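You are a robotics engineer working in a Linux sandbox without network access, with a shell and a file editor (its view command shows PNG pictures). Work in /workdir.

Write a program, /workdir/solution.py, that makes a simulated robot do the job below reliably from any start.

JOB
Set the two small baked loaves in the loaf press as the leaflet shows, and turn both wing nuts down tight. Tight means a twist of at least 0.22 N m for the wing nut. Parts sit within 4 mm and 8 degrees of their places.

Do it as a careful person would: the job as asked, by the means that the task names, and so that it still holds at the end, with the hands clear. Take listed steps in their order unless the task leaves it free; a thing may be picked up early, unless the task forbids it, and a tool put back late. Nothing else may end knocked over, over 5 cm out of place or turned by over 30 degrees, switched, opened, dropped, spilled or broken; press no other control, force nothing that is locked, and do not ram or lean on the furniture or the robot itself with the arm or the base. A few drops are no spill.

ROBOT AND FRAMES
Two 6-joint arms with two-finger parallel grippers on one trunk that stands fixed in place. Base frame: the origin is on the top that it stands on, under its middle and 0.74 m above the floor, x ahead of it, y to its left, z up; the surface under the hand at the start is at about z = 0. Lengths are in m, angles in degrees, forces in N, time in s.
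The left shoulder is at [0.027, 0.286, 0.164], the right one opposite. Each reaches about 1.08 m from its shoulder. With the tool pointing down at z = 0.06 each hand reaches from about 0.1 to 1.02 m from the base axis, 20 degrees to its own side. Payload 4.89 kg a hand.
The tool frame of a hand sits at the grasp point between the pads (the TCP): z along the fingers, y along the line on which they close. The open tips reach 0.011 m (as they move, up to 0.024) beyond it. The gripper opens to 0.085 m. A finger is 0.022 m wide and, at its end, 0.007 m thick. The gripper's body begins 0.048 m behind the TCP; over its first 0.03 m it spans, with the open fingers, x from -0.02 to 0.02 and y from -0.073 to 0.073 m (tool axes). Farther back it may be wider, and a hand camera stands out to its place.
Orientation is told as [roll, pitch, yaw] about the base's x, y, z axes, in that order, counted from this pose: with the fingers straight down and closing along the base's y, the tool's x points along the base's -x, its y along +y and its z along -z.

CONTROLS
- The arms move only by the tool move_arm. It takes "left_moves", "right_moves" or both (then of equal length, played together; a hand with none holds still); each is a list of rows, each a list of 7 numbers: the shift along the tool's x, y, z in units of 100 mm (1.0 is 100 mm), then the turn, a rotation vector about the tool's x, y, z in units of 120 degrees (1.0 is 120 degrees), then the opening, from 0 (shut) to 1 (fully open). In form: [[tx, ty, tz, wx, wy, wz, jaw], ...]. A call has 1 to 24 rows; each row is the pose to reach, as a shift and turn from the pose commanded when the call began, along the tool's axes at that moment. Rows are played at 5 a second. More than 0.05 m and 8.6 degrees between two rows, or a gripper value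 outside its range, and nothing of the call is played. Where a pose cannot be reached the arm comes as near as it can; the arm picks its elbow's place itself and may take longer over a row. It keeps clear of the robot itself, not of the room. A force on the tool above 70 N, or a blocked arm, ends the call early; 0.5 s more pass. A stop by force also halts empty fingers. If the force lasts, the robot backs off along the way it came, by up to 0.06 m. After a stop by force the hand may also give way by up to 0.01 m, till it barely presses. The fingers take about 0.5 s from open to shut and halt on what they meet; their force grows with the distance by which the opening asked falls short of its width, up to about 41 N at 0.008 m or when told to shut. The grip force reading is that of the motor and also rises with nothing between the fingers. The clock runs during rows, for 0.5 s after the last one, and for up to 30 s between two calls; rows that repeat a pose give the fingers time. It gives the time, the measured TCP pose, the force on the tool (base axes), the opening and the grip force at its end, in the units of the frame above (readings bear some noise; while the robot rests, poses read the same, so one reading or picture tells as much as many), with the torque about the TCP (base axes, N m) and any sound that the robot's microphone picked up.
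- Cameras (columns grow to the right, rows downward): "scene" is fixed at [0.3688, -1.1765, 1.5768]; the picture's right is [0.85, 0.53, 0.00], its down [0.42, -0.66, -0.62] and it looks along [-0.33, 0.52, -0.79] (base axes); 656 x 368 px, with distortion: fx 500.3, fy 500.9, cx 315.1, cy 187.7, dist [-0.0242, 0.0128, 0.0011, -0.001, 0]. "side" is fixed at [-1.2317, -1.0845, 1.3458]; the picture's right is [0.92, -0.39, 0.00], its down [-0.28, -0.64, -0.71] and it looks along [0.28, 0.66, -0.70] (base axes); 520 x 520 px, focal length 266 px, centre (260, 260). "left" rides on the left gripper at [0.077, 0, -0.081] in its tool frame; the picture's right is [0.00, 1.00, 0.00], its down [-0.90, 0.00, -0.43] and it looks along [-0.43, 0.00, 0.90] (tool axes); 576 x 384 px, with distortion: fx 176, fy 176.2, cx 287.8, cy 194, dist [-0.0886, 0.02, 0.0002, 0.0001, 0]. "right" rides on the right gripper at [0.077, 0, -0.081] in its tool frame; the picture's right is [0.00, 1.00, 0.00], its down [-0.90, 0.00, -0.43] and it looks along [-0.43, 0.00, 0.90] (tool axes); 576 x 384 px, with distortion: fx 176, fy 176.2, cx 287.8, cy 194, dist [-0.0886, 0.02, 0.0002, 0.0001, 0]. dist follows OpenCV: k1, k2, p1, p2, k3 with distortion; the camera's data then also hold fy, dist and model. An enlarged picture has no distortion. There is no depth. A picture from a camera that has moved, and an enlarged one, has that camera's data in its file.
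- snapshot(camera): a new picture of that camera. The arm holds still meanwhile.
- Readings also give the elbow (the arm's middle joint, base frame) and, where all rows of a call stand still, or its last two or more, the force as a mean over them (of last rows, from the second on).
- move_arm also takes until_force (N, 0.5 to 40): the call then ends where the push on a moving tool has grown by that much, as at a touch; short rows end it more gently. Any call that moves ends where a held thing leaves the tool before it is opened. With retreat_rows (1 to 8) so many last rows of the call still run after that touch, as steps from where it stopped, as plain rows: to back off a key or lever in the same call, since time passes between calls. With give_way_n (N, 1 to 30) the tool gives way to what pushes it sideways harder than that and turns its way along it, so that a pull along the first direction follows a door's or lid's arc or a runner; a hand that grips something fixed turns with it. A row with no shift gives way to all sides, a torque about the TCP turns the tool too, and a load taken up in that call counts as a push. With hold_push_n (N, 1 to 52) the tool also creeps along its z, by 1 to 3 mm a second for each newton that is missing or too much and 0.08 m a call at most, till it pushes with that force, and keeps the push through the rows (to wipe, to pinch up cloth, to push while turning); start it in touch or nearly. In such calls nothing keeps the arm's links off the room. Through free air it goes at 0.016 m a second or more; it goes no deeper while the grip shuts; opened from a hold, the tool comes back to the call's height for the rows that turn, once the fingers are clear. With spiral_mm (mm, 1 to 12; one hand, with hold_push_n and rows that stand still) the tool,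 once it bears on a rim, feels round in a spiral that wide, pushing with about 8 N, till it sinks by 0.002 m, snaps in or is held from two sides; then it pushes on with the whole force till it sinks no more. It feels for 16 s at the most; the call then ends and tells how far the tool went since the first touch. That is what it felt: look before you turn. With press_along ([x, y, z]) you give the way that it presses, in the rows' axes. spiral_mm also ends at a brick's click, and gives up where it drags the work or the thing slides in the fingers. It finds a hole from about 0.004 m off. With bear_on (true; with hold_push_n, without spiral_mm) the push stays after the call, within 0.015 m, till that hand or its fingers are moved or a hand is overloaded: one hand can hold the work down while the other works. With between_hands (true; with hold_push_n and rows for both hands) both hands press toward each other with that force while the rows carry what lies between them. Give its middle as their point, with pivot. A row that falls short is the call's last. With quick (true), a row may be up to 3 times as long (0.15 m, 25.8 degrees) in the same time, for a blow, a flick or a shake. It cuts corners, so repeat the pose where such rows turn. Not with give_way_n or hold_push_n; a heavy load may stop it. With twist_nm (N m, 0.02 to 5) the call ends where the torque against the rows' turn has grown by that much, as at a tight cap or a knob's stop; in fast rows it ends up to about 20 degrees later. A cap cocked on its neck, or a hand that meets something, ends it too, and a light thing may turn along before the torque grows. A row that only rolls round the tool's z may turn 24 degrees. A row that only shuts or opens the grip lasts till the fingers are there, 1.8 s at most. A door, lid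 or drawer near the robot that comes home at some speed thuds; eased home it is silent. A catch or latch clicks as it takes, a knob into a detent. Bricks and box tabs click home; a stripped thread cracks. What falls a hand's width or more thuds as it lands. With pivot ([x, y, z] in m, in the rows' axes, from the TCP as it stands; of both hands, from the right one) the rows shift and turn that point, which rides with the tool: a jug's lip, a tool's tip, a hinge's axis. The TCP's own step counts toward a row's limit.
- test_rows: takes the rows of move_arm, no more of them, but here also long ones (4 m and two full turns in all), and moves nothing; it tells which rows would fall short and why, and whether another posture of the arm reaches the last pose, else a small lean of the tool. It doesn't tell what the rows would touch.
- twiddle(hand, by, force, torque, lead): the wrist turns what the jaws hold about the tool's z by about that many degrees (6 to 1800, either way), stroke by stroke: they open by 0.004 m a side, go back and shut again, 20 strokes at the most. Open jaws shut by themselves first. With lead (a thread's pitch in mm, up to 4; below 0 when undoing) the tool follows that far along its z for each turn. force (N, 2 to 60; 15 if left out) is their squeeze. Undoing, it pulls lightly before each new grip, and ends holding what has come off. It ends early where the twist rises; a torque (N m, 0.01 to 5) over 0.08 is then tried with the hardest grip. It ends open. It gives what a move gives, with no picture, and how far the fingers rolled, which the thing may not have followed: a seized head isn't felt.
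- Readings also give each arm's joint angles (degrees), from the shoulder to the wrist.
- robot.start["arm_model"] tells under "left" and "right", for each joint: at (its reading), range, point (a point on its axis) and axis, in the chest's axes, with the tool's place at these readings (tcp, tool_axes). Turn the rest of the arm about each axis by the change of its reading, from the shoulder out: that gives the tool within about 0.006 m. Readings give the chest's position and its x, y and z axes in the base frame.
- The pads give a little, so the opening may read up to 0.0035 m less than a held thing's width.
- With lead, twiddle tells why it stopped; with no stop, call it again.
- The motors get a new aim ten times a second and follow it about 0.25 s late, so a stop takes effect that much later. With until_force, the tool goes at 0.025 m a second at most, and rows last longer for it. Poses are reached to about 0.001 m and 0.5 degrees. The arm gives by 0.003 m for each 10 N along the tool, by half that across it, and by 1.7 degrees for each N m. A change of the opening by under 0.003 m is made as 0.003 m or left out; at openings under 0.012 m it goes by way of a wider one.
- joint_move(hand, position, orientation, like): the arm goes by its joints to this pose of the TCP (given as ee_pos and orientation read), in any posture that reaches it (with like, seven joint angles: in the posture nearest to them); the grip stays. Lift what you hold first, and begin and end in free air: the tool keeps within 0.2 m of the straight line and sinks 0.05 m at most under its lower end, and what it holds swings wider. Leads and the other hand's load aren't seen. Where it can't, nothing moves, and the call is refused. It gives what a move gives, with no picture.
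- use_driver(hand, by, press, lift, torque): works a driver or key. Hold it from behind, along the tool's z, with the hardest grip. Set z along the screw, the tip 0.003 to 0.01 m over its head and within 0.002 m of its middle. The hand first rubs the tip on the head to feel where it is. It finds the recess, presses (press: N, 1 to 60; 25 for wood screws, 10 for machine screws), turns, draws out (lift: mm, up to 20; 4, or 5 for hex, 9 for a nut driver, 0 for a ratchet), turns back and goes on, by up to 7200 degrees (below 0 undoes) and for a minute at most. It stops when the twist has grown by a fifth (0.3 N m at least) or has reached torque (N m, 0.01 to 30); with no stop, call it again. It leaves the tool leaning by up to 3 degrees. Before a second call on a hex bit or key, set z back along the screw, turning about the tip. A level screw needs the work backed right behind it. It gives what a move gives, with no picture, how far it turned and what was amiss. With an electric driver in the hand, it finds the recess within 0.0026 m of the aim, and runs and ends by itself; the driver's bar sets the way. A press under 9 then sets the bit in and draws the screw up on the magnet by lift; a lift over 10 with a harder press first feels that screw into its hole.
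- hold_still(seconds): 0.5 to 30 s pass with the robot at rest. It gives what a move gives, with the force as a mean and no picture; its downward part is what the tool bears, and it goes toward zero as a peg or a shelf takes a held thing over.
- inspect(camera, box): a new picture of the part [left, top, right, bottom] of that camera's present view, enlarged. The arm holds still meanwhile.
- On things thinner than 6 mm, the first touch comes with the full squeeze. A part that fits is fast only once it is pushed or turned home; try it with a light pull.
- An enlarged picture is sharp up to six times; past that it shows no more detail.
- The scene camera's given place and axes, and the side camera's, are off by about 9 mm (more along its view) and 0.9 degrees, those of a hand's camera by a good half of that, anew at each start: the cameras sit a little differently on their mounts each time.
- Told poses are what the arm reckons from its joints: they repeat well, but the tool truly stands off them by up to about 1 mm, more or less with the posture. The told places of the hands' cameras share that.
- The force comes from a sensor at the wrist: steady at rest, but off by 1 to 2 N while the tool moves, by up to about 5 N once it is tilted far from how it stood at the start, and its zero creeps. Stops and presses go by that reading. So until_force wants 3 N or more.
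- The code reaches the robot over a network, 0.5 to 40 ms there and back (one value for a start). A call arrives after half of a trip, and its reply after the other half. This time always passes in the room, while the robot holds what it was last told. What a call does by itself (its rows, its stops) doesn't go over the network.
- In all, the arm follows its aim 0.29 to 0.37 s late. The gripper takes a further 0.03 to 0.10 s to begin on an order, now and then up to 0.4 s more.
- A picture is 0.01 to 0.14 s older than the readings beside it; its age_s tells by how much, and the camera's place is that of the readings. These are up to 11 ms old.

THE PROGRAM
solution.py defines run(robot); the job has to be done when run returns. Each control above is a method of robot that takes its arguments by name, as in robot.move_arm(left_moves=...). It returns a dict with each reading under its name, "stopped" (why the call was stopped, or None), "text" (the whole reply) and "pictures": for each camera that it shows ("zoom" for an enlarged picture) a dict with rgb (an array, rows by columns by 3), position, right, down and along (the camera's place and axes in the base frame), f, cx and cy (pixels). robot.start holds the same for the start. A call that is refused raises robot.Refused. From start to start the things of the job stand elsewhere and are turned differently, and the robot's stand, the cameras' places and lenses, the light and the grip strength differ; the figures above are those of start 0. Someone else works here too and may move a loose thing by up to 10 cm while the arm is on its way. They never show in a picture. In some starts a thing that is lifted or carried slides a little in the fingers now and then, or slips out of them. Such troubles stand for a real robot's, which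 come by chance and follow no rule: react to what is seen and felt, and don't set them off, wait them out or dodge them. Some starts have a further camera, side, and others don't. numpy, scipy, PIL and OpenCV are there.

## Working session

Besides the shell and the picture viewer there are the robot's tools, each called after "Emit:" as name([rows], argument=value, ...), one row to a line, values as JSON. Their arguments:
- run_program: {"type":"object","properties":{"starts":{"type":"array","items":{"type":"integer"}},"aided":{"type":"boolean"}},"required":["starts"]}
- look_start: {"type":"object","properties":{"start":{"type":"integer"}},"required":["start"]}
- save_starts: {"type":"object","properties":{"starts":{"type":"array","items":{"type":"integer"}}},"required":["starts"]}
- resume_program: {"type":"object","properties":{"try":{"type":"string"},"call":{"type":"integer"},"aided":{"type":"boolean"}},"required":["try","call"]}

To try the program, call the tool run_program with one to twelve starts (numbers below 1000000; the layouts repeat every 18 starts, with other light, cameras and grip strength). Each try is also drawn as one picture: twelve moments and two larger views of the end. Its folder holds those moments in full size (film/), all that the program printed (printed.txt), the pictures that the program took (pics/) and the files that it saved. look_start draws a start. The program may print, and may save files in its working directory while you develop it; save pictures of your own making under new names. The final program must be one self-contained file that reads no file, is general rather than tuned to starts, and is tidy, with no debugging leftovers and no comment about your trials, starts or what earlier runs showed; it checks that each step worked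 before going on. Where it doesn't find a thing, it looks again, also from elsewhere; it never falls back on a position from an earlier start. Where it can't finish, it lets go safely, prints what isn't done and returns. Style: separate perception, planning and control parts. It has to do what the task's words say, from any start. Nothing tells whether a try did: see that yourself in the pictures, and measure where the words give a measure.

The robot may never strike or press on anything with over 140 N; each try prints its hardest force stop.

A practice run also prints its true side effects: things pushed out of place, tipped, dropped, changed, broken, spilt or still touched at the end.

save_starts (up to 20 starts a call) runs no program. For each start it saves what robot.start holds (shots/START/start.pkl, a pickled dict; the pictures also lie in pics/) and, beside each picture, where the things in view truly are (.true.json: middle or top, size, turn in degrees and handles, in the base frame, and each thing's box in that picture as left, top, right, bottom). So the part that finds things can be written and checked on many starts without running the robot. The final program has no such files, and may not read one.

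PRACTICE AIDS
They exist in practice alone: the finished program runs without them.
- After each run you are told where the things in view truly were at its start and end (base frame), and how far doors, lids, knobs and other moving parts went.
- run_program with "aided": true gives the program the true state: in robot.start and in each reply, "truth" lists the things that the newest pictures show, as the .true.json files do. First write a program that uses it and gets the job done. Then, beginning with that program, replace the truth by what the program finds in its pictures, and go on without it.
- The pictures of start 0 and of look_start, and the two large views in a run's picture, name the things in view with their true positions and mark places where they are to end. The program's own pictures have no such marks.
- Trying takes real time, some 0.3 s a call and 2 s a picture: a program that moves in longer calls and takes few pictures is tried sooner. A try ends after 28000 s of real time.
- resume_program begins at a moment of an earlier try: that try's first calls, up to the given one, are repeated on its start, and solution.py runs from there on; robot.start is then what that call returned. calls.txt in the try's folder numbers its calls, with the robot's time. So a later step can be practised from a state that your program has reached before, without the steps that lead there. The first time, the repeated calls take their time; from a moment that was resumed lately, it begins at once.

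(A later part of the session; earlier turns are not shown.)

```bash
cd /workdir && cat src/t_mover.py src/u_surveyor.py src/w_screwing.py src/x_job.py
```

```text
class Setback(Exception):
    """Something has not worked out, and may be tried again."""


class Mover:
    """Takes one hand at a time along planned routes, with the other one out of the way."""

    def __init__(self, arms, router):
        self.arms, self.router = arms, router
        self.floor = 0.28  # the height under which unknown things may stand

    def travel(self, hand, target, held=None, in_hand=None, floor=None):
        """Goes to a pose and comes to rest there."""
        gap = self.arms.gap(hand) if held else max(self.arms.gap(hand), self.arms.opening[hand])
        path = self.router.route(hand, self.arms.aim, target, gap, self.floor if floor is None else floor, held, in_hand)
        if path is None:
            raise Setback(f"the {hand} hand finds no free way")
        stopped = self.arms.play({hand: path})
        self.arms.settle(hand)
        if stopped:
            raise Setback(f"the {hand} hand was stopped on its way")
        if distance(self.arms.pose(hand), target) > 4 * MM or turn_between(self.arms.pose(hand), target) > 3:
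            self.arms.aim[hand] = self.arms.pose(hand)
            raise Setback(f"the {hand} hand fell short of its aim")

    def park(self, hand):
        if distance(self.arms.aim[hand], PARKED[hand]) > 0.01:
            self.travel(hand, PARKED[hand])

    def slide(self, hand, offset):
        """Moves the tool straight by an offset; returns why it was stopped, or None."""
        return self.arms.go(hand, moved(self.arms.aim[hand], offset))

    def feel(self, hand, target, force, step):
        """Moves slowly towards a pose; tells whether it met something on the way."""
        return bool(self.arms.go(hand, target, step, until_force=force))


def vantage(camera, point, yaw, lean, length):
    """The tool pose that sets a hand's camera at a distance from a point."""
    axes = turn(EZ, yaw) @ turn(EY, lean) @ DOWN
    return moved(axes, point - transform(axes, camera.mount[:3, 3] + length * EZ))


class Surveyor:
    """Moves the hand cameras about to calibrate them and to find things."""
    OVERLOOKS = {"left": ((0.46, 0.23), (0.26, 0.29)), "right": ((0.46, -0.18), (0.26, -0.25))}
    HALVES = {"left": (-0.04, 0.54), "right": (-0.5, 0.1)}
    SIDES = {"left": 1, "right": -1}
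    CALIBRATION_SIGHTS = ((90, 10), (20, 30), (-20, -25), (-90, 25))  # yaw and lean
    GOOD_CALIBRATION = 0.5
    BASE_HEIGHT = 0.16

    def __init__(self, mover, cameras, scene):
        self.mover, self.cameras, self.scene = mover, cameras, scene

    def look(self, hand, points, tiles=1):
        view = self.cameras[hand].look_at(points, tiles)
        if self.scene.leaflet is not None:
            view.add_screen(LEAFLET_SHAPE, self.scene.leaflet)
        return view

    def overlook(self, height=0.4):
        """For each hand, views of its half of the table."""
        views = {}
        for hand, spots in self.OVERLOOKS.items():
            corners = np.array([(x, y, 0.02) for x in Scene.REGION[:2] for y in self.HALVES[hand]])
            views[hand] = []
            for x, y in spots:
                self.mover.travel(hand, shift(x, y, height) @ turn(EZ, -90 * self.SIDES[hand]) @ DOWN)
                views[hand].append(self.look(hand, corners, tiles=2))
        return views

    def survey(self, height):
        """Finds the board, calibrates both cameras on the bar, and then finds all the parts."""
        by_hand = self.overlook(height)
        views = by_hand["left"] + by_hand["right"]
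        for hand in HANDS:
            self.cameras[hand].green = board_hue(by_hand[hand])
            for view in by_hand[hand]:
                view.green = self.cameras[hand].green
        self._find_furniture(views)
        bar = self._finder(views, Scene.REGION).rough_pose(BAR)
        if bar is None:
            raise Setback("the bar is not in sight")
        self.mover.floor = self.BASE_HEIGHT
        for hand in reversed(HANDS):
            self._calibrate(hand, bar, by_hand[hand])
        self._find_furniture(views)
        for view in views:
            view.add_screen(LEAFLET_SHAPE, self.scene.leaflet)
        finder = self._finder(views, Scene.REGION)
        self.scene.things = [thing for kind in KINDS for thing in finder.find(kind, kind.count)]
        if not self.scene.of_kind(BASE):
            raise Setback("the base is not in sight")
        self.mover.floor = LOOSE_HEIGHT

    def _find_furniture(self, views):
        board = find_board(views, Scene.REGION)
        if board is None:
            raise Setback("the board is not in sight")
        self.scene.board, self.scene.leaflet = board, find_leaflet(views, board)

    def _finder(self, views, region):
        for view in views:
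            view.blockers = []
        return Finder(views, self.scene.ground(), region, self.scene.solids(board=False))

    def _calibrate(self, hand, bar, overlooks):
        camera, middle = self.cameras[hand], transform(bar, BAR.middle)
        around = transform(bar, block(310, 90, 0, 14))
        self.mover.park(other(hand))
        views = []
        for yaw, lean in self.CALIBRATION_SIGHTS:
            self._stand_over(hand, middle, self.SIDES[hand] * yaw, lean, 0.26)
            views.append(self.look(hand, around))
        hold, best = belief([0.01, 0.01, 0.1 * MM], [0.05, 0.05, 3]), (None, 0.0)
        for offset in [0 * EX] + [7 * MM * sign * axis for axis in (EX, EY, EZ) for sign in (-1, 1)]:
            found = calibrated_mount(camera.told_mount, moved(camera.told_mount, offset), views + overlooks, BAR.shape, bar, hold)
            best = max(best, found, key=lambda entry: entry[1])
        if best[1] < self.GOOD_CALIBRATION:
            raise Setback(f"the {hand} camera's views do not agree")
        camera.mount = best[0]
        for view in overlooks:
            view.remount(camera.mount)

    def _stand_over(self, hand, point, yaw, lean, length):
        """Brings a camera as near to a wanted vantage as the room allows."""
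        reach = self.mover.router.reach(hand, floor=self.mover.floor)
        for swerve, share, extra in itertools.product((0, 30, -30, 180), (1, 0.6, 0), (0, 0.02, 0.04, 0.07)):
            T = vantage(self.cameras[hand], point, yaw + swerve, share * lean, length + extra)
            if reach.check(T[None], self.mover.arms.opening[hand])[1][0] > 8 * MM:
                return self.mover.travel(hand, T)
        raise Setback("there is no room to look from")

    def search(self, kind, place):
        """Looks for a missing part: round a place, if one is given, and then over the whole table."""
        found = []
        if place is not None:
            hand = HANDS[bool(place[1] < self.scene.board[1, 3])]
            reach = 0.12 + kind.radius
            region = (place[0] - reach, place[0] + reach, place[1] - reach, place[1] + reach)
            corners = np.array([(x, y, 0.02) for x in region[:2] for y in region[2:]])
            middle = np.array([np.clip(place[0], 0.27, 0.45), np.clip(place[1], -0.3, 0.33), 0.02])
            self.mover.park(other(hand))
            views = []
            for yaw, lean in ((-90 * self.SIDES[hand], 10), (0, -12)):
                self._stand_over(hand, middle, yaw, lean, 0.33)
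                views.append(self.look(hand, corners, tiles=2))
            found = self._finder(views, region).find(kind, 1)
        if not found:
            for hand in HANDS:
                self.mover.park(hand)
            found = self._finder(sum(self.overlook(0.37).values(), []), Scene.REGION).find(kind, 1)
        if not found:
            raise Setback(f"a {kind.name} is not to be found")
        self.scene.things += found


class Screwing:
    """Turns a wing nut down its stud in half turns, and then tight."""
    PITCH = 1.25 * MM
    OPENING = 54 * MM
    SEATED, TIGHT = 0.12, 0.33  # N m
    MOST_STROKES = 20

    def __init__(self, handler, seat):
        self.handler, self.mover, self.arms, self.seat, self.nut = handler, handler.mover, handler.arms, seat, seat.thing
        plan = handler.planner.screwing(seat.pose)
        if plan is None:
            raise Setback("no hand has room to turn a wing nut")
        self.hand, start = plan
        self.start = inverse(seat.pose) @ start
        self.height = 0.0

    def tool(self, turned):
        return self.seat.pose @ self.start @ shift(z=self.height) @ turn(EZ, -turned) @ SCREWING_GRIP.tool

    def wings(self):
        """How far from the beginning of a stroke the wings stand."""
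        return -heading((inverse(self.seat.pose @ self.start) @ self.nut.pose)[:3, 0]) % 180

    def twist(self):
        return self.arms.torque(self.hand) @ self.seat.pose[:3, 2]

    def stroke(self, first, last, step, **options):
        path = []
        for turned in np.linspace(first, last, int(np.ceil(abs(last - first) / step)) + 1)[1:]:
            path.append(self.tool(turned))
        return self.arms.play({self.hand: path}, **options)

    def run(self):
        hand, arms, up = self.hand, self.arms, self.seat.pose[:3, 2]
        self.handler.hand = hand
        self.mover.park(other(hand))
        arms.opening[hand] = self.OPENING
        self.mover.travel(hand, moved(self.tool(self.wings()), 0.035 * up))
        view = self.handler.refit(hand, self.nut)
        self.handler._measure_host(self.seat, view)
        turned = self.wings()
        self.stroke(turned, turned, 1)


# ======================================================================================
# The job
# ======================================================================================

class Unfinished(Exception):
    """A step of the job cannot be done."""


class Job:
    ATTEMPTS = 8

    def __init__(self, robot):
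        start = robot.start
        chest = pose(np.array(start["chest axes"]).T, start["chest position"])
        kinematics = {hand: Kinematics(start["arm_model"][hand], chest) for hand in HANDS}
        self.arms = Arms(robot)
        self.scene = Scene([arm.points[0] for arm in kinematics.values()])
        self.planner = Planner(Router(kinematics, self.scene))
        self.mover = Mover(self.arms, self.planner.router)
        self.surveyor = Surveyor(self.mover, {hand: HandCamera(self.arms, hand) for hand in HANDS}, self.scene)
        self.handler = Handler(self.mover, self.surveyor, self.planner)
        self.doubts = collections.Counter()

    def persist(self, name, step, done):
        """Repeats a step until it is done, freeing the hand after each setback."""
        setbacks = 0
        while not done():
            try:
                if setbacks:
                    self.handler.withdraw()
                step()
            except Setback as setback:
                setbacks += 1
                note("setback", name, setback)
                if setbacks == self.ATTEMPTS:
                    raise Unfinished(f"{name}: {setback}") from setback

    def loose(self, kind, count):
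        """The parts of a kind that are not yet placed, searched for if fewer than count are known."""
        while len([thing for thing in self.scene.of_kind(kind) if not thing.placed]) < count:
            self.surveyor.search(kind, self.handler.last_seen.pop(kind.name, None))
        return [thing for thing in self.scene.of_kind(kind) if not thing.placed]

    def carry_out(self, transfer):
        self.doubts[transfer.thing, transfer.hand, id(transfer.grip)] += 1
        self.handler.pick(transfer)
        self.handler.place(transfer.seat, transfer.grip, transfer.place)

    def steady_base(self):
        base = self.loose(BASE, 1)[0]
        transfer = None if self.planner.base_is_steady(base) else self.planner.steadying(base)
        if transfer:
            self.carry_out(transfer)
            self.handler.refit(transfer.hand, base)
        base.placed = True

    def fill_one(self, seats):
        empty = [seat for seat in seats if seat.thing is None]
        things = self.loose(empty[0].kind, len(empty))

        def cost(transfer):
            doubts = self.doubts[transfer.thing, transfer.hand, id(transfer.grip)]
            return transfer.cost + 0.5 * doubts + 0.2 * (transfer.hand != self.handler.hand)

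        transfer = min((transfer for thing in things for transfer in self.planner.transfers(thing, empty)), key=cost, default=None)
        if transfer:
            self.carry_out(transfer)
            self.handler.check_seat(transfer.hand, transfer.seat, transfer.thing)
            return
        transfer = next(filter(None, (self.planner.staging(thing, empty) for thing in things)), None)
        if transfer is None:
            raise Setback(f"no hand can take a {things[0].kind.name} where it lies")
        self.carry_out(transfer)

    def fill(self, name, seats):
        """Puts a part into each of the seats, and returns the parts."""
        self.persist(name, lambda: self.fill_one(seats), lambda: all(seat.thing for seat in seats))
        return [seat.thing for seat in seats]

    def assemble(self):
        heights = itertools.cycle((0.4, 0.36, 0.43))
        self.persist("finding the parts", lambda: self.surveyor.survey(next(heights)), lambda: self.scene.of_kind(BASE))
        self.persist("the base", self.steady_base, lambda: any(base.placed for base in self.scene.of_kind(BASE)))
        base, sides = self.scene.of_kind(BASE)[0], (-1, 1)
        moulds = self.fill("the moulds", [mould_seat(base, side) for side in sides])
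        self.fill("the loaves", [loaf_seat(mould) for mould in moulds])
        plates = self.fill("the plates", [plate_seat(mould) for mould in moulds])
        self.fill("the spacers", [spacer_seat(plate) for plate in plates])
        self.fill("the bar", [bar_seat(base)])
        self.fill("the washers", [washer_seat(base, side) for side in sides])
        self.nut_seats = [nut_seat(base, side) for side in sides]
        self.fill("the wing nuts", self.nut_seats)
```

```bash
cd /workdir && cat src/v_handler.py src/f_scene.py; cat dev/mock.py dev/trace.py dev/e7.py dev/build.py dev/rec.py dev/ed.py
```

```text
def around(kind, T, border):
    """Corners of a box that holds a part and a border round it."""
    low, high = kind.shape.corners.min(0) - border, kind.shape.corners.max(0) + border
    return transform(T, np.array(list(itertools.product(*zip(low, high)))))


class Handler:
    """Takes parts up and sets them into their seats, one at a time."""
    SEEN_SCORE = 0.33
    LOAF_OPENING = 39.5 * MM  # holds a loaf with less force than dents it

    def __init__(self, mover, surveyor, planner):
        self.mover, self.surveyor, self.planner = mover, surveyor, planner
        self.arms, self.scene = mover.arms, planner.scene
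        self.hand = self.held = self.in_hand = self.width = None
        self.last_seen = {}

    def lose(self, thing, why):
        """Takes a part out of the scene, so that it will be searched for."""
        self.scene.things.remove(thing)
        self.last_seen[thing.kind.name] = thing.middle
        raise Setback(f"a {thing.kind.name} {why}")

    def refit(self, hand, thing, earlier=()):
        """Takes a close look at a resting part and corrects its pose."""
        view = self.surveyor.look(hand, around(thing.kind, thing.pose, 10 * MM))
        hold = thing.resting_belief()
        fit = self.scene.fitted(thing, [view], thing.pose, 4 * MM, hold)
        if fit.score < self.SEEN_SCORE:
            self.lose(thing, "is not where it was")
        thing.pose = self.scene.fitted(thing, [view, *earlier], fit.pose, 1.5 * MM, hold).pose if earlier else fit.pose
        return view

    def pick(self, transfer):
        hand, thing, grip, stance = transfer.hand, transfer.thing, transfer.grip, transfer.pick
        self.hand, thing.pose = hand, thing.pose @ stance.variant

        def tool():
            return levelled(thing.kind, thing.pose) @ grip.tool

        self.mover.park(other(hand))
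        self.arms.opening[hand] = min(grip.width + stance.spare, FULL_OPENING)
        self.mover.travel(hand, moved(stance.tool, Planner.PICK_RISE * stance.up))
        above = self.refit(hand, thing)
        if distance(tool(), stance.tool) > 5 * MM or turn_between(tool(), stance.tool) > 8:
            raise Setback(f"a {thing.kind.name} lies otherwise than was planned for")
        self.arms.go(hand, moved(tool(), (Planner.PICK_RISE - 0.01) * stance.up))
        if self.mover.feel(hand, moved(tool(), 1.5 * MM * stance.up), 6, 5 * MM):
            raise Setback(f"the fingers met something on the way to a {thing.kind.name}")
        self.arms.settle(hand)
        self.refit(hand, thing, [above])
        self.arms.go(hand, tool())
        self.arms.set_jaws(hand, self.LOAF_OPENING if thing.kind is LOAF else 0.0)
        self.held, self.width = thing, grip.width
        self.in_hand = inverse(tool()) @ thing.pose
        self._check_hold()
        self.arms.go(hand, moved(self.arms.aim[hand], 0.02 * EZ), 0.01)
        self._check_hold()

    def _check_hold(self):
        """Makes sure that the jaws are still on the part, and moves its record along with the hand."""
        thing, gap = self.held, self.arms.gap(self.hand)
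        thing.pose = self.arms.pose(self.hand) @ self.in_hand
        gone = "left the tool" in (self.arms.reading["stopped"] or "")
        if gone or (thing.kind is not LOAF and abs(gap - self.width + MM) > 4.5 * MM):
            self.held = None
            self.lose(thing, "is not between the fingers")

    def _measure_hold(self, view):
        """Corrects the held part's pose in the hand, also if it has slid."""
        thing, tool = self.held, view.tool
        guess = tool @ self.in_hand
        fit = self.scene.fitted(thing, [view], guess, 2.5 * MM, belief([1.5 * MM, 0.4 * MM, 0.5 * MM], [1.5, 2, 1.5], tool))
        loose = belief([5 * MM, 0.4 * MM, 5 * MM], [2, 8, 2], tool)
        for x, z in ((0, 0), (0, 5), (0, 10), (5, 2), (-5, 2)):
            slid = self.scene.fitted(thing, [view], moved(guess, tool[:3, :3] @ [x * MM, 0, z * MM]), 5 * MM, loose)
            if slid.score > fit.score + 0.06:
                fit = slid
        thing.pose = fit.pose
        if fit.score < self.SEEN_SCORE:
            self.held = None
            self.lose(thing, "is not seen between the fingers")
        self.in_hand = inverse(tool) @ fit.pose

    def _measure_host(self, seat, view):
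        if seat.host is not None:
            hold = belief([1.5 * MM, 1.5 * MM, 0.15 * MM], [0.1, 0.1, 0.5])
            fit = self.scene.fitted(seat.host, [view], seat.host.pose, 3 * MM, hold)
            if fit.score > self.SEEN_SCORE:
                seat.host.pose = fit.pose

    def _grip(self, seat, planned):
        """The grip as it truly is."""
        held = unspun(self.in_hand, inverse(planned.tool)) if seat.any_turn else self.in_hand
        return Grip(inverse(held), self.width)

    def _carry(self, target, floor=None):
        try:
            self.mover.travel(self.hand, target, self.held, self.in_hand, floor)
        finally:
            self._check_hold()

    def place(self, seat, planned, stance):
        """Brings the held part over a seat, lowers it in and lets it go."""
        hand, thing, up = self.hand, self.held, stance.up
        grip = planned

        def tool(height, aside=(0, 0)):
            return seat.pose @ shift(*aside, height) @ stance.variant @ grip.tool

        self._carry(tool(seat.entry + Planner.PLACE_RISE), 0.0 if thing.kind is BASE else None)
        for height in (seat.entry + Planner.PLACE_RISE, seat.entry + 6 * MM):
            if height < seat.entry + Planner.PLACE_RISE:
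                self.arms.go(hand, tool(height), 0.01)
                self.arms.settle(hand)
                self._check_hold()
            target = around(thing.kind, seat.pose @ stance.variant, 12 * MM)
            view = self.surveyor.look(hand, np.vstack([target, around(thing.kind, thing.pose, 8 * MM)]))
            self._measure_hold(view)
            self._measure_host(seat, view)
            grip = self._grip(seat, planned)
        release = seat.release_height(grip)
        self._insert(seat, tool, release, grip, stance)
        self._check_hold()
        self.arms.set_jaws(hand, self.width + Planner.RELEASE_SPARE)
        self.held = None
        thing.pose = moved(thing.pose, up * min(0.0, (seat.pose @ stance.variant - thing.pose)[:3, 3] @ up))
        self.arms.go(hand, moved(self.arms.aim[hand], (seat.entry - release + Planner.PLACE_RISE + 0.02) * up), 0.015)
        self.arms.settle(hand)

    def _insert(self, seat, tool, release, grip, stance):
        """Lowers the held part to its height of release, feeling round for the way in where it is blocked."""
        hand = self.hand

        def height():
            return (self.arms.pose(hand) - tool(0))[:3, 3] @ stance.up

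        goal = release - 1.5 * MM * seat.firm
        self.arms.go(hand, tool(seat.entry + 4 * MM))
        for aside in [(0, 0)] + [way[:2] for size in (2.4, 4.5) for way in ring(size, 0, sides=6)]:
            if any(aside):
                self.arms.go(hand, tool(height() + 2.5 * MM, aside))
            self.mover.feel(hand, tool(goal, aside), 4, 2 * MM)
            self._check_hold()
            if height() < release + 2 * MM:
                return
        raise Setback(f"a {seat.kind.name} does not go into its place")

    def check_seat(self, hand, seat, thing):
        """Looks whether a part sits in its seat."""
        view = self.surveyor.look(hand, around(thing.kind, thing.pose, 15 * MM))
        hold = belief([2 * MM, 2 * MM, 1 * MM], [2, 2, 5])
        fit = self.scene.fitted(thing, [view], thing.pose, 3 * MM, hold)
        thing.pose = fit.pose
        if fit.score < self.SEEN_SCORE:
            self.lose(thing, "is not seen in its place")
        offset = transform(inverse(seat.pose), thing.middle) - thing.kind.middle
        tilt = angle(thing.pose[:3, 2], seat.pose[:3, 2])
        if np.linalg.norm(offset) > 4 * MM or min(tilt, 180 - tilt) > 8:
            raise Setback(f"a {thing.kind.name} does not sit right")
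        if tilt > 90:
            thing.pose = thing.pose @ thing.kind.symmetries[-1]
        thing.placed, seat.thing = True, thing

    def put_down(self):
        """Sets the held part on a free spot of the board."""
        thing = self.held
        reach, grip = self.mover.router.reach(self.hand, [thing]), Grip(inverse(self.in_hand), self.width)
        for rest in thing.kind.rests:
            for spot in self.planner.spots(thing, rest, np.arange(0, max(rest.period, 1), 30), 0.06)[:12] if rest.usual else ():
                stance = self.planner.leaving(reach, spot, grip)
                if stance:
                    return self.place(spot, grip, stance)
        raise Setback(f"there is no room to put a {thing.kind.name} down")

    def withdraw(self):
        """Frees the working hand after a setback."""
        if self.hand is None:
            return
        if self.held is None and self.arms.opening[self.hand] < self.arms.gap(self.hand) + MM:
            self.arms.set_jaws(self.hand, self.arms.gap(self.hand) + 0.012)
        self.mover.slide(self.hand, 0.045 * EZ)
        self.arms.settle(self.hand)
        if self.held is not None:
            self._check_hold()
            self.put_down()


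class Scene:
    """What is known of the work place: the robot's stand, the board, the leaflet and the parts."""
    REGION = (0.05, 0.64, -0.5, 0.54)
    SURROUNDINGS = [drum_solid(100, 0, 1200),                    # the robot's mast
                    box_solid(2000, 800, 0, 200, y=1050),        # the counter to the left, with its things
                    box_solid(400, 3000, 0, 1200, x=1050)]       # the wall ahead

    def __init__(self, feet):
        self.fixtures = self.SURROUNDINGS + [drum_solid(165, 0, 100).at(shift(*foot[:2])) for foot in feet]
        self.board = self.leaflet = None
        self.things = []

    def of_kind(self, kind):
        return [thing for thing in self.things if thing.kind is kind]

    def solids(self, without=(), board=True):
        solids = self.fixtures + [solid for thing in self.things if thing not in without for solid in thing.solids()]
        if self.board is not None:
            solids += [LEAFLET_SOLID.at(self.leaflet)] + [BOARD_SOLID.at(self.board)] * board
        return solids

    def fitted(self, thing, views, guess, reach, hold):
        """A fit of a part's pose that leaves out the edges which other parts hide."""
        for view in views:
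            view.blockers = [(near.kind.walls or near.kind.shape, near.pose) for near in self.things
                             if near is not thing and distance(near.pose, guess) < near.kind.radius + thing.kind.radius + 0.1]
        return fit_shape(thing.kind.shape, guess, views, reach, hold)

    def ground(self):
        return Ground([BOARD_SOLID.at(self.board)])
"""mock.py STARTS: runs the job's logic and planning on a kinematic stand-in (no pictures)"""
exec(open('/workdir/dev/sv.py').read())
import pickle,sys,traceback
SC=pickle.load(open('/workdir/dev/scenes.pkl','rb')); KN={k.name:k for k in KINDS}
class Mock:
    def __init__(s,n):
        s.start=pickle.load(open(f'/workdir/shots/{n%18}/start.pkl','rb')); s.r={k:v for k,v in s.start.items() if k!='pictures'}; s.r['stopped']=None; s.rows=0; s.calls=0
        s.T={h:pose(rpy2R(s.r[h+'_orientation']),s.r[h+'_ee_pos']) for h in HANDS}; s.width=0; s.tw=0
    def move_arm(s,**k):
        s.calls+=1
        for h in HANDS:
            R=k.get(h+'_moves')
            if R:
                assert 1<=len(R)<=24; R=np.array(R); s.rows+=len(R); prev=np.eye(4)
                for r in R:
                    T=pose(spin(np.radians(r[3:6]*120)),r[:3]*.1); roll=np.abs(r[3:5]).max()<1e-3
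                    assert distance(T,prev)<=0.05 and turn_between(T,prev)<=(24 if roll else 8.6),(distance(T,prev),turn_between(T,prev)); prev=T
                s.T[h]=s.T[h]@T; s.r[h+'_ee_pos']=s.T[h][:3,3].tolist(); s.r[h+'_orientation']=Rotation.from_matrix(s.T[h][:3,:3]@R0).as_euler('xyz',degrees=True).tolist()
                s.r[h+'_finger_gap']=max(R[-1,6]*.085,s.width if R[-1,6]==0 else 0)
        return dict(s.r)
    def hold_still(s,seconds): s.calls+=1; return dict(s.r)
def note(*a,**k):
    if a[0]=='setback': print('   ',*a)
def mock_job(n,scene=None):
    m=Mock(n); job=Job(m); S=scene or SC[n]
    class V:
        def __init__(s,h): s.tool=job.arms.pose(h)
    job.surveyor.look=lambda h,*a,**k:V(h)
    job.scene.fitted=lambda thing,views,guess,reach,hold:Fit(guess,0.7,1)
    def survey(height):
        job.surveyor.overlook(height); job.scene.board,job.scene.leaflet=S['board'],S['leaf']; job.mover.floor=.16
        things=[Thing(KN[k],T) for k,T in S['things']]; bar=[t for t in things if t.kind is BAR][0]
        for h in reversed(HANDS):
            job.mover.park(other(h))
            for yaw,lean in job.surveyor.CALIBRATION_SIGHTS: job.surveyor._stand_over(h,bar.middle,job.surveyor.SIDES[h]*yaw,lean,.26)
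        job.scene.things=things; job.mover.floor=LOOSE_HEIGHT
    job.surveyor.survey=survey
    pick=job.handler.pick; job.line=''
    def p(t):
        m.width=t.grip.width; job.line+=f' {t.thing.kind.name[:3]}:{t.hand[0]}'+(f'({t.cost:.1f},{angle(t.pick.tool[:3,2],-EZ):.0f}/{angle(t.place.tool[:3,2],-EZ):.0f})' if t.cost>1.2 else '')+('*' if t.seat.host is None else '')
        if t.thing.kind is BASE: job.line+=f'[{difference(t.seat.pose@t.place.variant,t.thing.pose)[:2].round(3)} {min(turn_between(t.seat.pose@v,t.thing.pose) for v in t.seat.variants):.0f}]'
        pick(t)
    job.handler.pick=p
    return m,job
if __name__=='__main__':
  for n in map(int,sys.argv[1:]):
    m,job=mock_job(n); t0=time.time()
    try:
        job.assemble()
    except Unfinished as e: print('   UNFINISHED',e)
    except Exception: traceback.print_exc(limit=-3)
    print(n,job.line,'| rows',m.rows,'calls',m.calls,'cpu',round(time.time()-t0),flush=True)
import time,sys,pickle,traceback
_R=[None]; _LOG=open('notes.txt','w')
def note(*a,loud=False):
    t=_R[0].last.get('t',0) if _R[0] else 0
    line=f"{t:5.0f} #{_R[0].n} "+' '.join(str(x) for x in a); _LOG.write(line+'\n'); _LOG.flush()
    if loud: print(line)
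np.set_printoptions(precision=1,suppress=True,linewidth=200)
NAMES={'base':'base','bar':'bar','mould':'mould','plate':'plate','loaf':'baked loaf','spacer':'spacer','washer':'washer','wing nut':'nut'}
def true_err(kind,T):
    tr=[t for t in _R[0].truth if NAMES[kind.name] in t['name'] and 'leaflet' not in t['name']]
    if not tr: return '-'
    m=transform(T,kind.middle); c=min(tr,key=lambda t:np.linalg.norm(m-t['centre']))
    tilt=angle(T[:3,2],EZ); tilt=min(tilt,180-tilt) if kind.flips else tilt
    return f"err{(m-c['centre'])*1e3} yaw{(heading(T[:3,0])-c['yaw']+90)%180-90 if kind.turns==2 else 0:.1f} tilt{tilt:.1f}/{c['tilt']}"
def wrap(cls,name,before=None,after=None):
    f=getattr(cls,name)
    def g(self,*a,**k):
        if before: before(self,*a,**k)
        r=f(self,*a,**k)
        if after: after(self,r,*a,**k)
        return r
    setattr(cls,name,g)
_FITS=open('fits.pkl','wb')
def _fitted(s,r,thing,views,guess,reach,hold):
    who=sys._getframe(2).f_code.co_name; v=views[0]
    pickle.dump(dict(n=_R[0].n-1,who=who,kind=thing.kind.name,guess=guess,pose=r.pose,score=r.score,seen=r.seen,reach=reach,hold=hold,cam=v.camera,tool=v.tool,f=v.f,centre=v.centre,green=v.green,nviews=len(views),things=[(t.kind.name,t.pose,t is thing) for t in s.things],leaflet=s.leaflet,board=s.board),_FITS); _FITS.flush()
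    if not(who=='_measure_hold' and reach>3*MM): note('  fit',who,thing.kind.name,f'{r.score:.2f} seen{r.seen:.2f} d',difference(r.pose,guess)*np.r_[[1e3]*3,[57.3]*3],true_err(thing.kind,r.pose))
wrap(Scene,'fitted',after=_fitted)
wrap(Handler,'pick',before=lambda s,t:note('PICK',t.thing.kind.name,t.hand,t.thing.middle*1e3,f'cost {t.grip.cost:.1f}+{t.pick.cost:.1f}+{t.place.cost:.1f} tilt {angle(t.pick.tool[:3,2],-EZ):.0f}/{angle(t.place.tool[:3,2],-EZ):.0f}'),
     after=lambda s,r,t:note('  held gap',round(s.arms.gap(s.hand)*1e3,1),'N',s.arms.squeeze(s.hand),'F',s.arms.force(s.hand)))
wrap(Handler,'_measure_hold',before=lambda s,v:setattr(s,'_b',s.in_hand),after=lambda s,r,v:note('  in hand d',difference(s.in_hand,s._b)*np.r_[[1e3]*3,[57.3]*3]))
wrap(Mover,'feel',before=lambda s,h,*a:setattr(s,'_f',s.arms.force(h)),after=lambda s,r,h,T,*a:note('  feel',r,'left',(s.arms.pose(h)-T)[:3,3]*1e3,'dF',s.arms.force(h)-s._f))
wrap(Surveyor,'search',before=lambda s,k,p:note('SEARCH',k.name,p,loud=True),after=lambda s,r,k,p:note('  found',s.scene.things[-1].middle*1e3,true_err(k,s.scene.things[-1].pose),loud=True))
wrap(Surveyor,'survey',after=lambda s,r,h:note('SURVEYED',[k.name for k in KINDS if len(s.scene.of_kind(k))<k.count],[(s.cameras[h].mount-s.cameras[h].told_mount)[:3,3]*1e3 for h in HANDS]))
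_cm=calibrated_mount
def calibrated_mount(*a):
    return _cm(*a)
def guarded(main):
    def run(robot):
        t0=time.time(); _R[0]=robot=Recorder(robot)
        try: main(robot)
        except Exception: traceback.print_exc(file=_LOG); print(traceback.format_exc(limit=-1,chain=False)[-300:])
        note('END real',round(time.time()-t0),loud=True)
    return run
@guarded
def run(robot):
    job=Job(robot); job.assemble()
    arms=job.arms
    S=Screwing(job.handler,job.nut_seats[0]); hand=S.hand; up=EZ
    job.mover.park(other(hand)); arms.opening[hand]=S.OPENING
    job.mover.travel(hand,moved(S.tool(S.wings()),0.035*up))
    view=job.handler.refit(hand,S.nut); job.handler._measure_host(S.seat,view)
    a=S.wings(); job.mover.travel(hand,moved(S.tool(a),0.035*up)); job.mover.feel(hand,S.tool(a),6,5*MM); arms.rest(); z=S.twist()
    for k in range(18):
        arms.set_jaws(hand,0); f=arms.force(hand)
        if k<2: st=S.stroke(a,180,12,hold_push_n=5)
        else:
            S.height-=0.625*MM; st=S.stroke(a,180,15 if k<8 else 6,twist_nm=0.12)
        note('stroke',k,round(a),st and st[:30],'tw',round(S.twist()-z,3),'F',f,arms.force(hand),'z',round(arms.pose(hand)[2,3]*1e3,1),'gap',round(arms.gap(hand)*1e3,1))
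        if st: break
        if k==1: S.height-=(360-a)/360*S.PITCH
        arms.set_jaws(hand,S.OPENING); S.stroke(180,0,20); a=0
    for k in range(14):
        arms.play({hand:[arms.aim[hand]@turn(EZ,1.5)]}); arms.rest()
        note('tighten',round(heading(arms.pose(hand)[:3,0]),1),round(heading(arms.aim[hand][:3,0]),1),'tw',round(S.twist()-z,3),arms.force(hand),'gap',round(arms.gap(hand)*1e3,1),arms.reading.get('sound'))
        if abs(S.twist()-z)>0.45: break
    job.surveyor.look(hand,around(NUT,S.nut.pose,0.04)); note([t for t in robot.truth if 'base' in t['name']])
    arms.set_jaws(hand,S.OPENING); job.mover.slide(hand,0.06*EZ); job.surveyor.look(hand,around(NUT,S.nut.pose,0.04))
"""build.py [extra.py ...]: solution.py = src/* (+ recorder and extras for dev)"""
import glob,sys,re
s=''.join(open(f).read() for f in sorted(glob.glob('/workdir/src/[a-z]_*.py')))
s=re.sub(r'\n{4,}','\n\n\n',s)
if len(sys.argv)>1:
    s+='\n\n'+open('/workdir/dev/rec.py').read()
    for f in sys.argv[1:]: s+='\n\n'+open(f).read()
open('/workdir/solution.py','w').write(s); compile(s,'solution.py','exec'); print(s.count('\n'),'lines')
class Recorder:
    """dev only: logs every call and reply to log.pkl (pictures as PNG bytes)"""
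    def __init__(s,robot):
        s._r=robot; s.start=robot.start; s.Refused=robot.Refused; s.f=open('log.pkl','wb'); s.tag=None; s.n=0; s.truth=[]; s.last={}
        s._put('start',{},robot.start)
    def _put(s,name,kw,r):
        import pickle,cv2
        q={k:v for k,v in r.items() if k!='pictures'}
        if r.get('pictures'): s.truth=r.get('truth') or []
        if 't' in r: s.last=q
        q['pictures']={c:{**{k:v for k,v in p.items() if k!='rgb'},'png':cv2.imencode('.png',p['rgb'])[1].tobytes()} for c,p in r.get('pictures',{}).items()}
        pickle.dump(dict(name=name,kw=kw,reply=q,tag=s.tag,n=s.n),s.f); s.f.flush(); s.n+=1
    def __getattr__(s,name):
        def call(**kw):
            r=getattr(s._r,name)(**kw); s._put(name,kw,r); return r
        return call
def sub(p,*pairs):
    p=p if p.startswith('/') else '/workdir/'+p
    s=open(p).read()
    for a,b in pairs:
        assert a in s,(p,a)
        s=s.replace(a,b)
    open(p,'w').write(s)
def between(p,a,b,new):
    p=p if p.startswith('/') else '/workdir/'+p
    s=open(p).read(); i=s.index(a); j=s.index(b,i+1) if b else len(s); open(p,'w').write(s[:i]+new+s[j:])
```

```bash
cd /workdir && cat src/b_edges.py
```

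```text
# ======================================================================================
# Perception: pictures, and fitting a known shape to their edges
# ======================================================================================

PLAIN_GREEN = (-0.19, -0.29)
HUE_SPREAD = 0.05
MATERIALS = {  # the range of each material's hue, counted from the hue of the green board
    "green": ((-0.01, -0.02), (0.02, 0.02)),
    "blue": ((-0.03, 0.39), (0.08, 0.32)),
    "grey": ((0.18, 0.25), (0.25, 0.15)),
    "crust": ((0.43, 0.13), (0.64, -0.06)),
    "wood": ((0.34, 0.04), (0.54, -0.38)),
}


class Shape:
    """A rigid thing as a union of convex solids, with sample points along its edges."""

    def __init__(self, spacing):
        self.spacing = spacing
        self.solids, self.pieces = [], []  # the face planes and the corners of each solid
        self.samples = np.zeros((0, 15))  # point, tangent, two face normals, crease, rounding, solid

    def add_edge(self, a, b, normal_1, normal_2, crease=True, rounding=0.0, solid=-1):
        count = max(1, round(np.linalg.norm(b - a) / self.spacing))
        rest = np.r_[unit(b - a), normal_1, normal_2, crease, rounding, solid]
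        points = a + (b - a) * ((np.arange(count) + 0.5) / count)[:, None]
        self.samples = np.vstack([self.samples, np.c_[points, np.tile(rest, (count, 1))]])

    def add_solid(self, corners, rounding=0.0, creases=True, edges=True):
        """Adds the hull of the corners, grown by the rounding radius."""
        corners = np.asarray(corners, float)
        hull = ConvexHull(corners)
        normals = hull.equations[:, :3]
        for i, neighbours in enumerate(hull.neighbors if edges else ()):
            for j in neighbours[neighbours > i]:
                bend = angle(normals[i], normals[j])
                if bend > 0.5:
                    a, b = corners[np.intersect1d(hull.simplices[i], hull.simplices[j])]
                    self.add_edge(a, b, normals[i], normals[j], creases and bend > 35, rounding, len(self.solids))
        self.solids.append(np.unique(np.round(hull.equations - [0, 0, 0, 0.7 * rounding], 6), axis=0))
        self.pieces.append(corners + 0.8 * rounding * np.sign(corners - corners.mean(0)))
        return self

    @property
    def corners(self):
        return np.vstack(self.pieces)

    def add_loop(self, points, normal):
        """Adds a closed line drawn on a face, such as the mouth of a hole."""
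        for a, b in zip(points, np.roll(points, -1, 0)):
            self.add_edge(a, b, normal, normal)
        return self

    def outline(self, eye, self_hiding=True):
        """Points and tangents of the edges seen from the eye, all in the shape's frame."""
        s = self.samples
        sight = eye - s[:, :3]
        front_1, front_2 = (s[:, 6:9] * sight).sum(1) > 0, (s[:, 9:12] * sight).sum(1) > 0
        seen = (front_1 != front_2) | (front_1 & front_2 & (s[:, 12] > 0))
        s, sight, rim = s[seen], sight[seen], (front_1 != front_2)[seen]
        outward = unit(s[:, 6:9] + s[:, 9:12])
        across = unit(np.cross(s[:, 3:6], sight))
        across *= np.sign((across * outward).sum(1))[:, None]
        points = s[:, :3] + s[:, 13:14] * np.where(rim[:, None], across, outward)
        if self_hiding and len(self.solids) > 1:
            free = ~self.hides(eye, points, own=s[:, 14])
            points, s = points[free], s[free]
        return points, s[:, 3:6]

    def hides(self, eye, points, margin=-0.2 * MM, own=None):
        """Which of the points the solids hide from the eye."""
        hidden = np.zeros(len(points), bool)
        for index, planes in enumerate(self.solids):
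            outside = planes[:, :3] @ eye + planes[:, 3] - margin
            rate = (points - eye) @ planes[:, :3].T
            with np.errstate(divide="ignore", invalid="ignore"):
                crossing = -outside / rate
            enter = np.where(rate < 0, crossing, 0).max(1)
            leave = np.where(rate >= 0, crossing, 1).min(1)
            hit = np.maximum(enter, 0) < np.minimum(leave, 1)
            hidden |= hit if own is None else hit & (own != index)
        return hidden


class View:
    """An undistorted picture from a hand camera, and what is known to block its sight."""

    def __init__(self, rgb, f, centre, tool, mount, filled=None):
        self.rgb, self.f, self.centre = rgb, f, np.array(centre)
        self.tool, self.camera = tool, tool @ mount
        self.size = np.array(rgb.shape[1::-1])
        self.filled = np.pad(np.ones(self.size[::-1] - 6, bool), 3) if filled is None else filled
        self.screens = []   # (shape, pose) of what stands in front of all else: the hand, the leaflet
        self.blockers = []  # (shape, pose) of other things that may hide a part
        self.green = np.array(PLAIN_GREEN)  # the board's hue as this camera shows it
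        self._blurred, self._materials, self._open = {}, None, None

    @property
    def eye(self):
        return self.camera[:3, 3]

    def project(self, points):
        """Pixel places and depths of points of the base frame."""
        local = (np.asarray(points) - self.eye) @ self.camera[:3, :3]
        depth = np.maximum(local[..., 2], 1e-3)
        return self.centre + self.f * local[..., :2] / depth[..., None], depth

    def covers(self, pixels):
        columns, rows = np.moveaxis(np.clip(np.rint(pixels), 0, self.size - 1).astype(int), -1, 0)
        return self.filled[rows, columns]

    def sees(self, points):
        seen = self.covers(self.project(points)[0])
        for shape, T in self.screens + self.blockers:
            back = inverse(T)
            seen[seen] = ~shape.hides(transform(back, self.eye), transform(back, points[seen]), 0.5 * MM)
        return seen

    def blurred(self, blur):
        blur = 0.8 * 1.5 ** max(0, round(np.log(max(blur, 0.1) / 0.8) / np.log(1.5)))
        if blur not in self._blurred:
            self._blurred[blur] = cv2.GaussianBlur(self.rgb.astype(np.float32), (0, 0), blur) + 15
        return self._blurred[blur]

    def hues(self):
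        """Logarithms of red and blue over green, which shadows leave almost alone."""
        levels = np.log(cv2.GaussianBlur(self.rgb.astype(np.float32), (0, 0), 1.0) + 6)
        return levels[..., ::2] - levels[..., 1:2]

    def material(self, name):
        """How likely each pixel shows the material."""
        if self._materials is None:
            hues, fits = self.hues() - self.green.astype(np.float32), {}
            for key, ends in MATERIALS.items():
                first, last = np.array(ends, np.float32)
                along = np.clip((hues - first) @ (last - first) / ((last - first) ** 2).sum(), 0, 1)
                fits[key] = np.exp(-((hues - first - along[..., None] * (last - first)) ** 2).sum(2) / (2 * HUE_SPREAD ** 2))
            total = sum(fits.values()) + 1e-4
            self._materials = {key: fit / total for key, fit in fits.items()}
            # Wooden parts differ from the wooden table only by being yellower.
            self._materials["wood"] *= np.clip((0.05 - hues[..., 1]) / 0.2, 0, 2)
        return self._materials[name]

    def silhouette(self, shape, T, corner=(0, 0), size=None):
        """The pixels that a shape covers, in the whole picture or in a window of it."""
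        mask = np.zeros(tuple(self.size if size is None else size)[::-1], np.uint8)
        for piece in shape.pieces:
            pixels, depth = self.project(transform(T, piece))
            outline = cv2.convexHull(np.rint(8 * np.clip(pixels - corner, -1e4, 1e4)).astype(np.int32))
            if depth.max() > 0.01:
                cv2.fillConvexPoly(mask, outline, 1, shift=3)
        return mask

    def open_pixels(self):
        """The pixels that no screen covers."""
        if self._open is None:
            self._open = self.filled & (sum(self.silhouette(shape, T) for shape, T in self.screens) == 0)
        return self._open

    def add_screen(self, shape, T):
        self.screens, self._open = self.screens + [(shape, T)], None

    def remount(self, mount):
        self.camera, self._open = self.tool @ mount, None

    def image_normals(self, points, tangents):
        pixels, depth = self.project(points)
        along = unit(self.project(points + tangents * 1e-4)[0] - pixels)
        return pixels, depth, np.stack([-along[..., 1], along[..., 0]], -1)


def stitched(views):
    """One view made of several enlargements that were taken from the same place."""
    f = np.mean([view.f for view in views])
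    low = np.min([-view.centre * f / view.f for view in views], 0)
    high = np.max([(view.size - view.centre) * f / view.f for view in views], 0)
    size = tuple((high - low).astype(int).tolist())
    total, weight = np.zeros(size[::-1] + (3,), np.float32), np.zeros(size[::-1], np.float32)
    for view in views:
        warp = np.c_[np.eye(2) * f / view.f, -low - view.centre * f / view.f]
        inner = np.pad(np.ones(view.size[::-1] - 4, np.float32), 2)
        share = cv2.warpAffine(cv2.distanceTransform(inner.astype(np.uint8), cv2.DIST_C, 3), warp, size)
        total += share[..., None] * cv2.warpAffine(view.rgb, warp, size, flags=cv2.INTER_CUBIC, borderMode=cv2.BORDER_REPLICATE)
        weight += share
    rgb = (total / np.maximum(weight, 1e-6)[..., None]).astype(np.uint8)
    tool = views[0].tool
    return View(rgb, f, -low, tool, inverse(tool) @ views[0].camera, ndimage.binary_erosion(weight > 0, iterations=3))


def sample(image, pixels):
    pixels = pixels.astype(np.float32)
    return cv2.remap(image, pixels[..., 0], pixels[..., 1], cv2.INTER_LINEAR, borderMode=cv2.BORDER_REPLICATE)


class EdgeMatch:
    """For each visible edge point of a shape, the strongest picture edges across it."""
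    KEPT = 4
    HALF_STRENGTH = 0.06

    def __init__(self, view, shape, T, reach):
        local, tangents = shape.outline(transform(inverse(T), view.eye))
        points = transform(T, local)
        seen = view.sees(points)
        self.view, self.local, self.possible = view, local[seen], len(local)
        self.count = len(self.local)
        if self.count == 0:
            return
        self.pixels, depth, self.normals = view.image_normals(points[seen], tangents[seen] @ T[:3, :3].T)
        self.scale = depth / view.f
        span = max(reach / np.median(self.scale), 4.0)
        step = max(0.75, span / 16)
        offsets = np.arange(-round(span / step) - 2, round(span / step) + 3) * step
        image = view.blurred(step)
        line = self.pixels[:, None] + offsets[:, None] * self.normals[:, None]
        along = (self.normals[:, ::-1] * [1, -1])[:, None] * max(1.5, 1.5 * step)
        profile = sum(sample(image, line + k * along) for k in (-1, 0, 1)) / 3
        slope = (profile[:, 2:] - profile[:, :-2]) / profile.mean(1, keepdims=True)
        grey = slope.mean(2, keepdims=True)
        strength = np.sqrt(grey[..., 0] ** 2 + 3 * ((slope - grey) ** 2).sum(2))
        before, peak, after = strength[:, :-2], strength[:, 1:-1], strength[:, 2:]
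        height = peak - 0.7 * np.percentile(strength, 35, axis=1)[:, None]
        height = np.where((peak > before) & (peak >= after), np.maximum(height, 0), 0)
        place = offsets[2:-2] + step * 0.5 * (before - after) / np.minimum(before - 2 * peak + after, -1e-9)
        best = np.argsort(-height, 1)[:, :self.KEPT]
        height = np.take_along_axis(height, best, 1)
        self.places = np.where(height > 0, np.take_along_axis(place, best, 1), 0)
        self.weights = height ** 2 / (height ** 2 + self.HALF_STRENGTH ** 2) * np.sqrt(height / (height[:, :1] + 1e-9))

    def pull(self, T, width):
        """Per point: the gap to the likeliest edge in metres, its weight, and the way to close it."""
        points = transform(T, self.local)
        pixels, _ = self.view.project(points)
        gaps = (self.places - ((pixels - self.pixels) * self.normals).sum(1)[:, None]) * self.scale[:, None]
        width = np.maximum(width, 0.8 * self.scale)[:, None]
        likely = self.weights * np.exp(-0.5 * (gaps / width) ** 2)
        total = likely.sum(1) + 1e-12
        lean = ((pixels - self.view.centre) * self.normals).sum(1) / self.view.f
        way = np.c_[self.normals, -lean] @ self.view.camera[:3, :3].T
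        return points, (likely * gaps).sum(1) / total, total / (total + 0.15), way, likely.max(1)


@dataclass
class Fit:
    pose: np.ndarray
    score: float  # share of the visible edge points that lie on a picture edge
    seen: float   # share of the edge points that are in sight


EDGE_NOISE = 0.5 * MM


def belief(shift_spread, turn_spread, axes=None):
    """Weights that hold a fit near its guess; the spreads count along the given axes."""
    axes = np.eye(3) if axes is None else axes[:3, :3]
    weights = np.zeros((6, 6))
    weights[:3, :3] = axes @ np.diag(np.ones(3) / np.square(shift_spread)) @ axes.T
    weights[3:, 3:] = axes @ np.diag(np.ones(3) / np.radians(turn_spread) ** 2) @ axes.T
    return weights


def fit_shape(shape, guess, views, reach=4 * MM, hold=None, finest=0.35 * MM):
    """Refines a pose, coarse to fine, until the shape's edges lie on the pictures' edges."""
    hold = belief(0.02, 20) if hold is None else hold
    T, width = guess, reach / 2
    for last in itertools.count():
        matches = [EdgeMatch(view, shape, T, 2.5 * width + 0.5 * MM) for view in views]
        possible = sum(m.possible for m in matches)
        matches = [m for m in matches if m.count]
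        if sum(m.count for m in matches) < 8:
            return Fit(T, 0.0, 0.0)
        for _ in range(4):
            normal, right = hold.copy(), hold @ difference(guess, T)
            for match in matches:
                points, gaps, weights, way, _ = match.pull(T, width)
                rows = np.c_[way, np.cross(points - T[:3, 3], way)]
                weighted = rows.T * weights / max(EDGE_NOISE, 0.5 * width) ** 2
                normal += weighted @ rows
                right += weighted @ gaps
            T = nudged(T, np.linalg.solve(normal, right))
        if width <= finest:
            support = np.concatenate([m.pull(T, 1.5 * finest)[4] for m in matches])
            return Fit(T, float(support.mean()), len(support) / possible)
        width = max(finest, width * 0.55)


def calibrated_mount(told, mount, views, shape, guess, hold):
    """Adjusts a camera's mount and a landmark's pose until all views agree. Also tells how well the worst one does."""
    T = guess
    for width in MM * np.array([8, 6, 5, 3, 2, 1.2, 0.8, 0.5, 0.4, 0.4]):
        normal, support = block_diag(belief(8 * MM, 0.8), hold), []
        right = normal @ np.r_[difference(told, mount), difference(guess, T)]
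        for view in views:
            view.remount(mount)
            match = EdgeMatch(view, shape, T, 2.5 * width + 0.5 * MM)
            if match.count:
                points, gaps, weights, way, found = match.pull(T, width)
                tool_axes = view.tool[:3, :3]
                rows = np.c_[-way @ tool_axes, -np.cross(points - view.eye, way) @ tool_axes, way, np.cross(points - T[:3, 3], way)]
                weighted = rows.T * weights / max(EDGE_NOISE, 0.5 * width) ** 2
                normal += weighted @ rows
                right += weighted @ gaps
                support.append(found.mean())
        step = np.linalg.solve(normal, right)
        mount, T = nudged(mount, step[:6]), nudged(T, step[6:])
    return mount, min(support, default=0.0)
```

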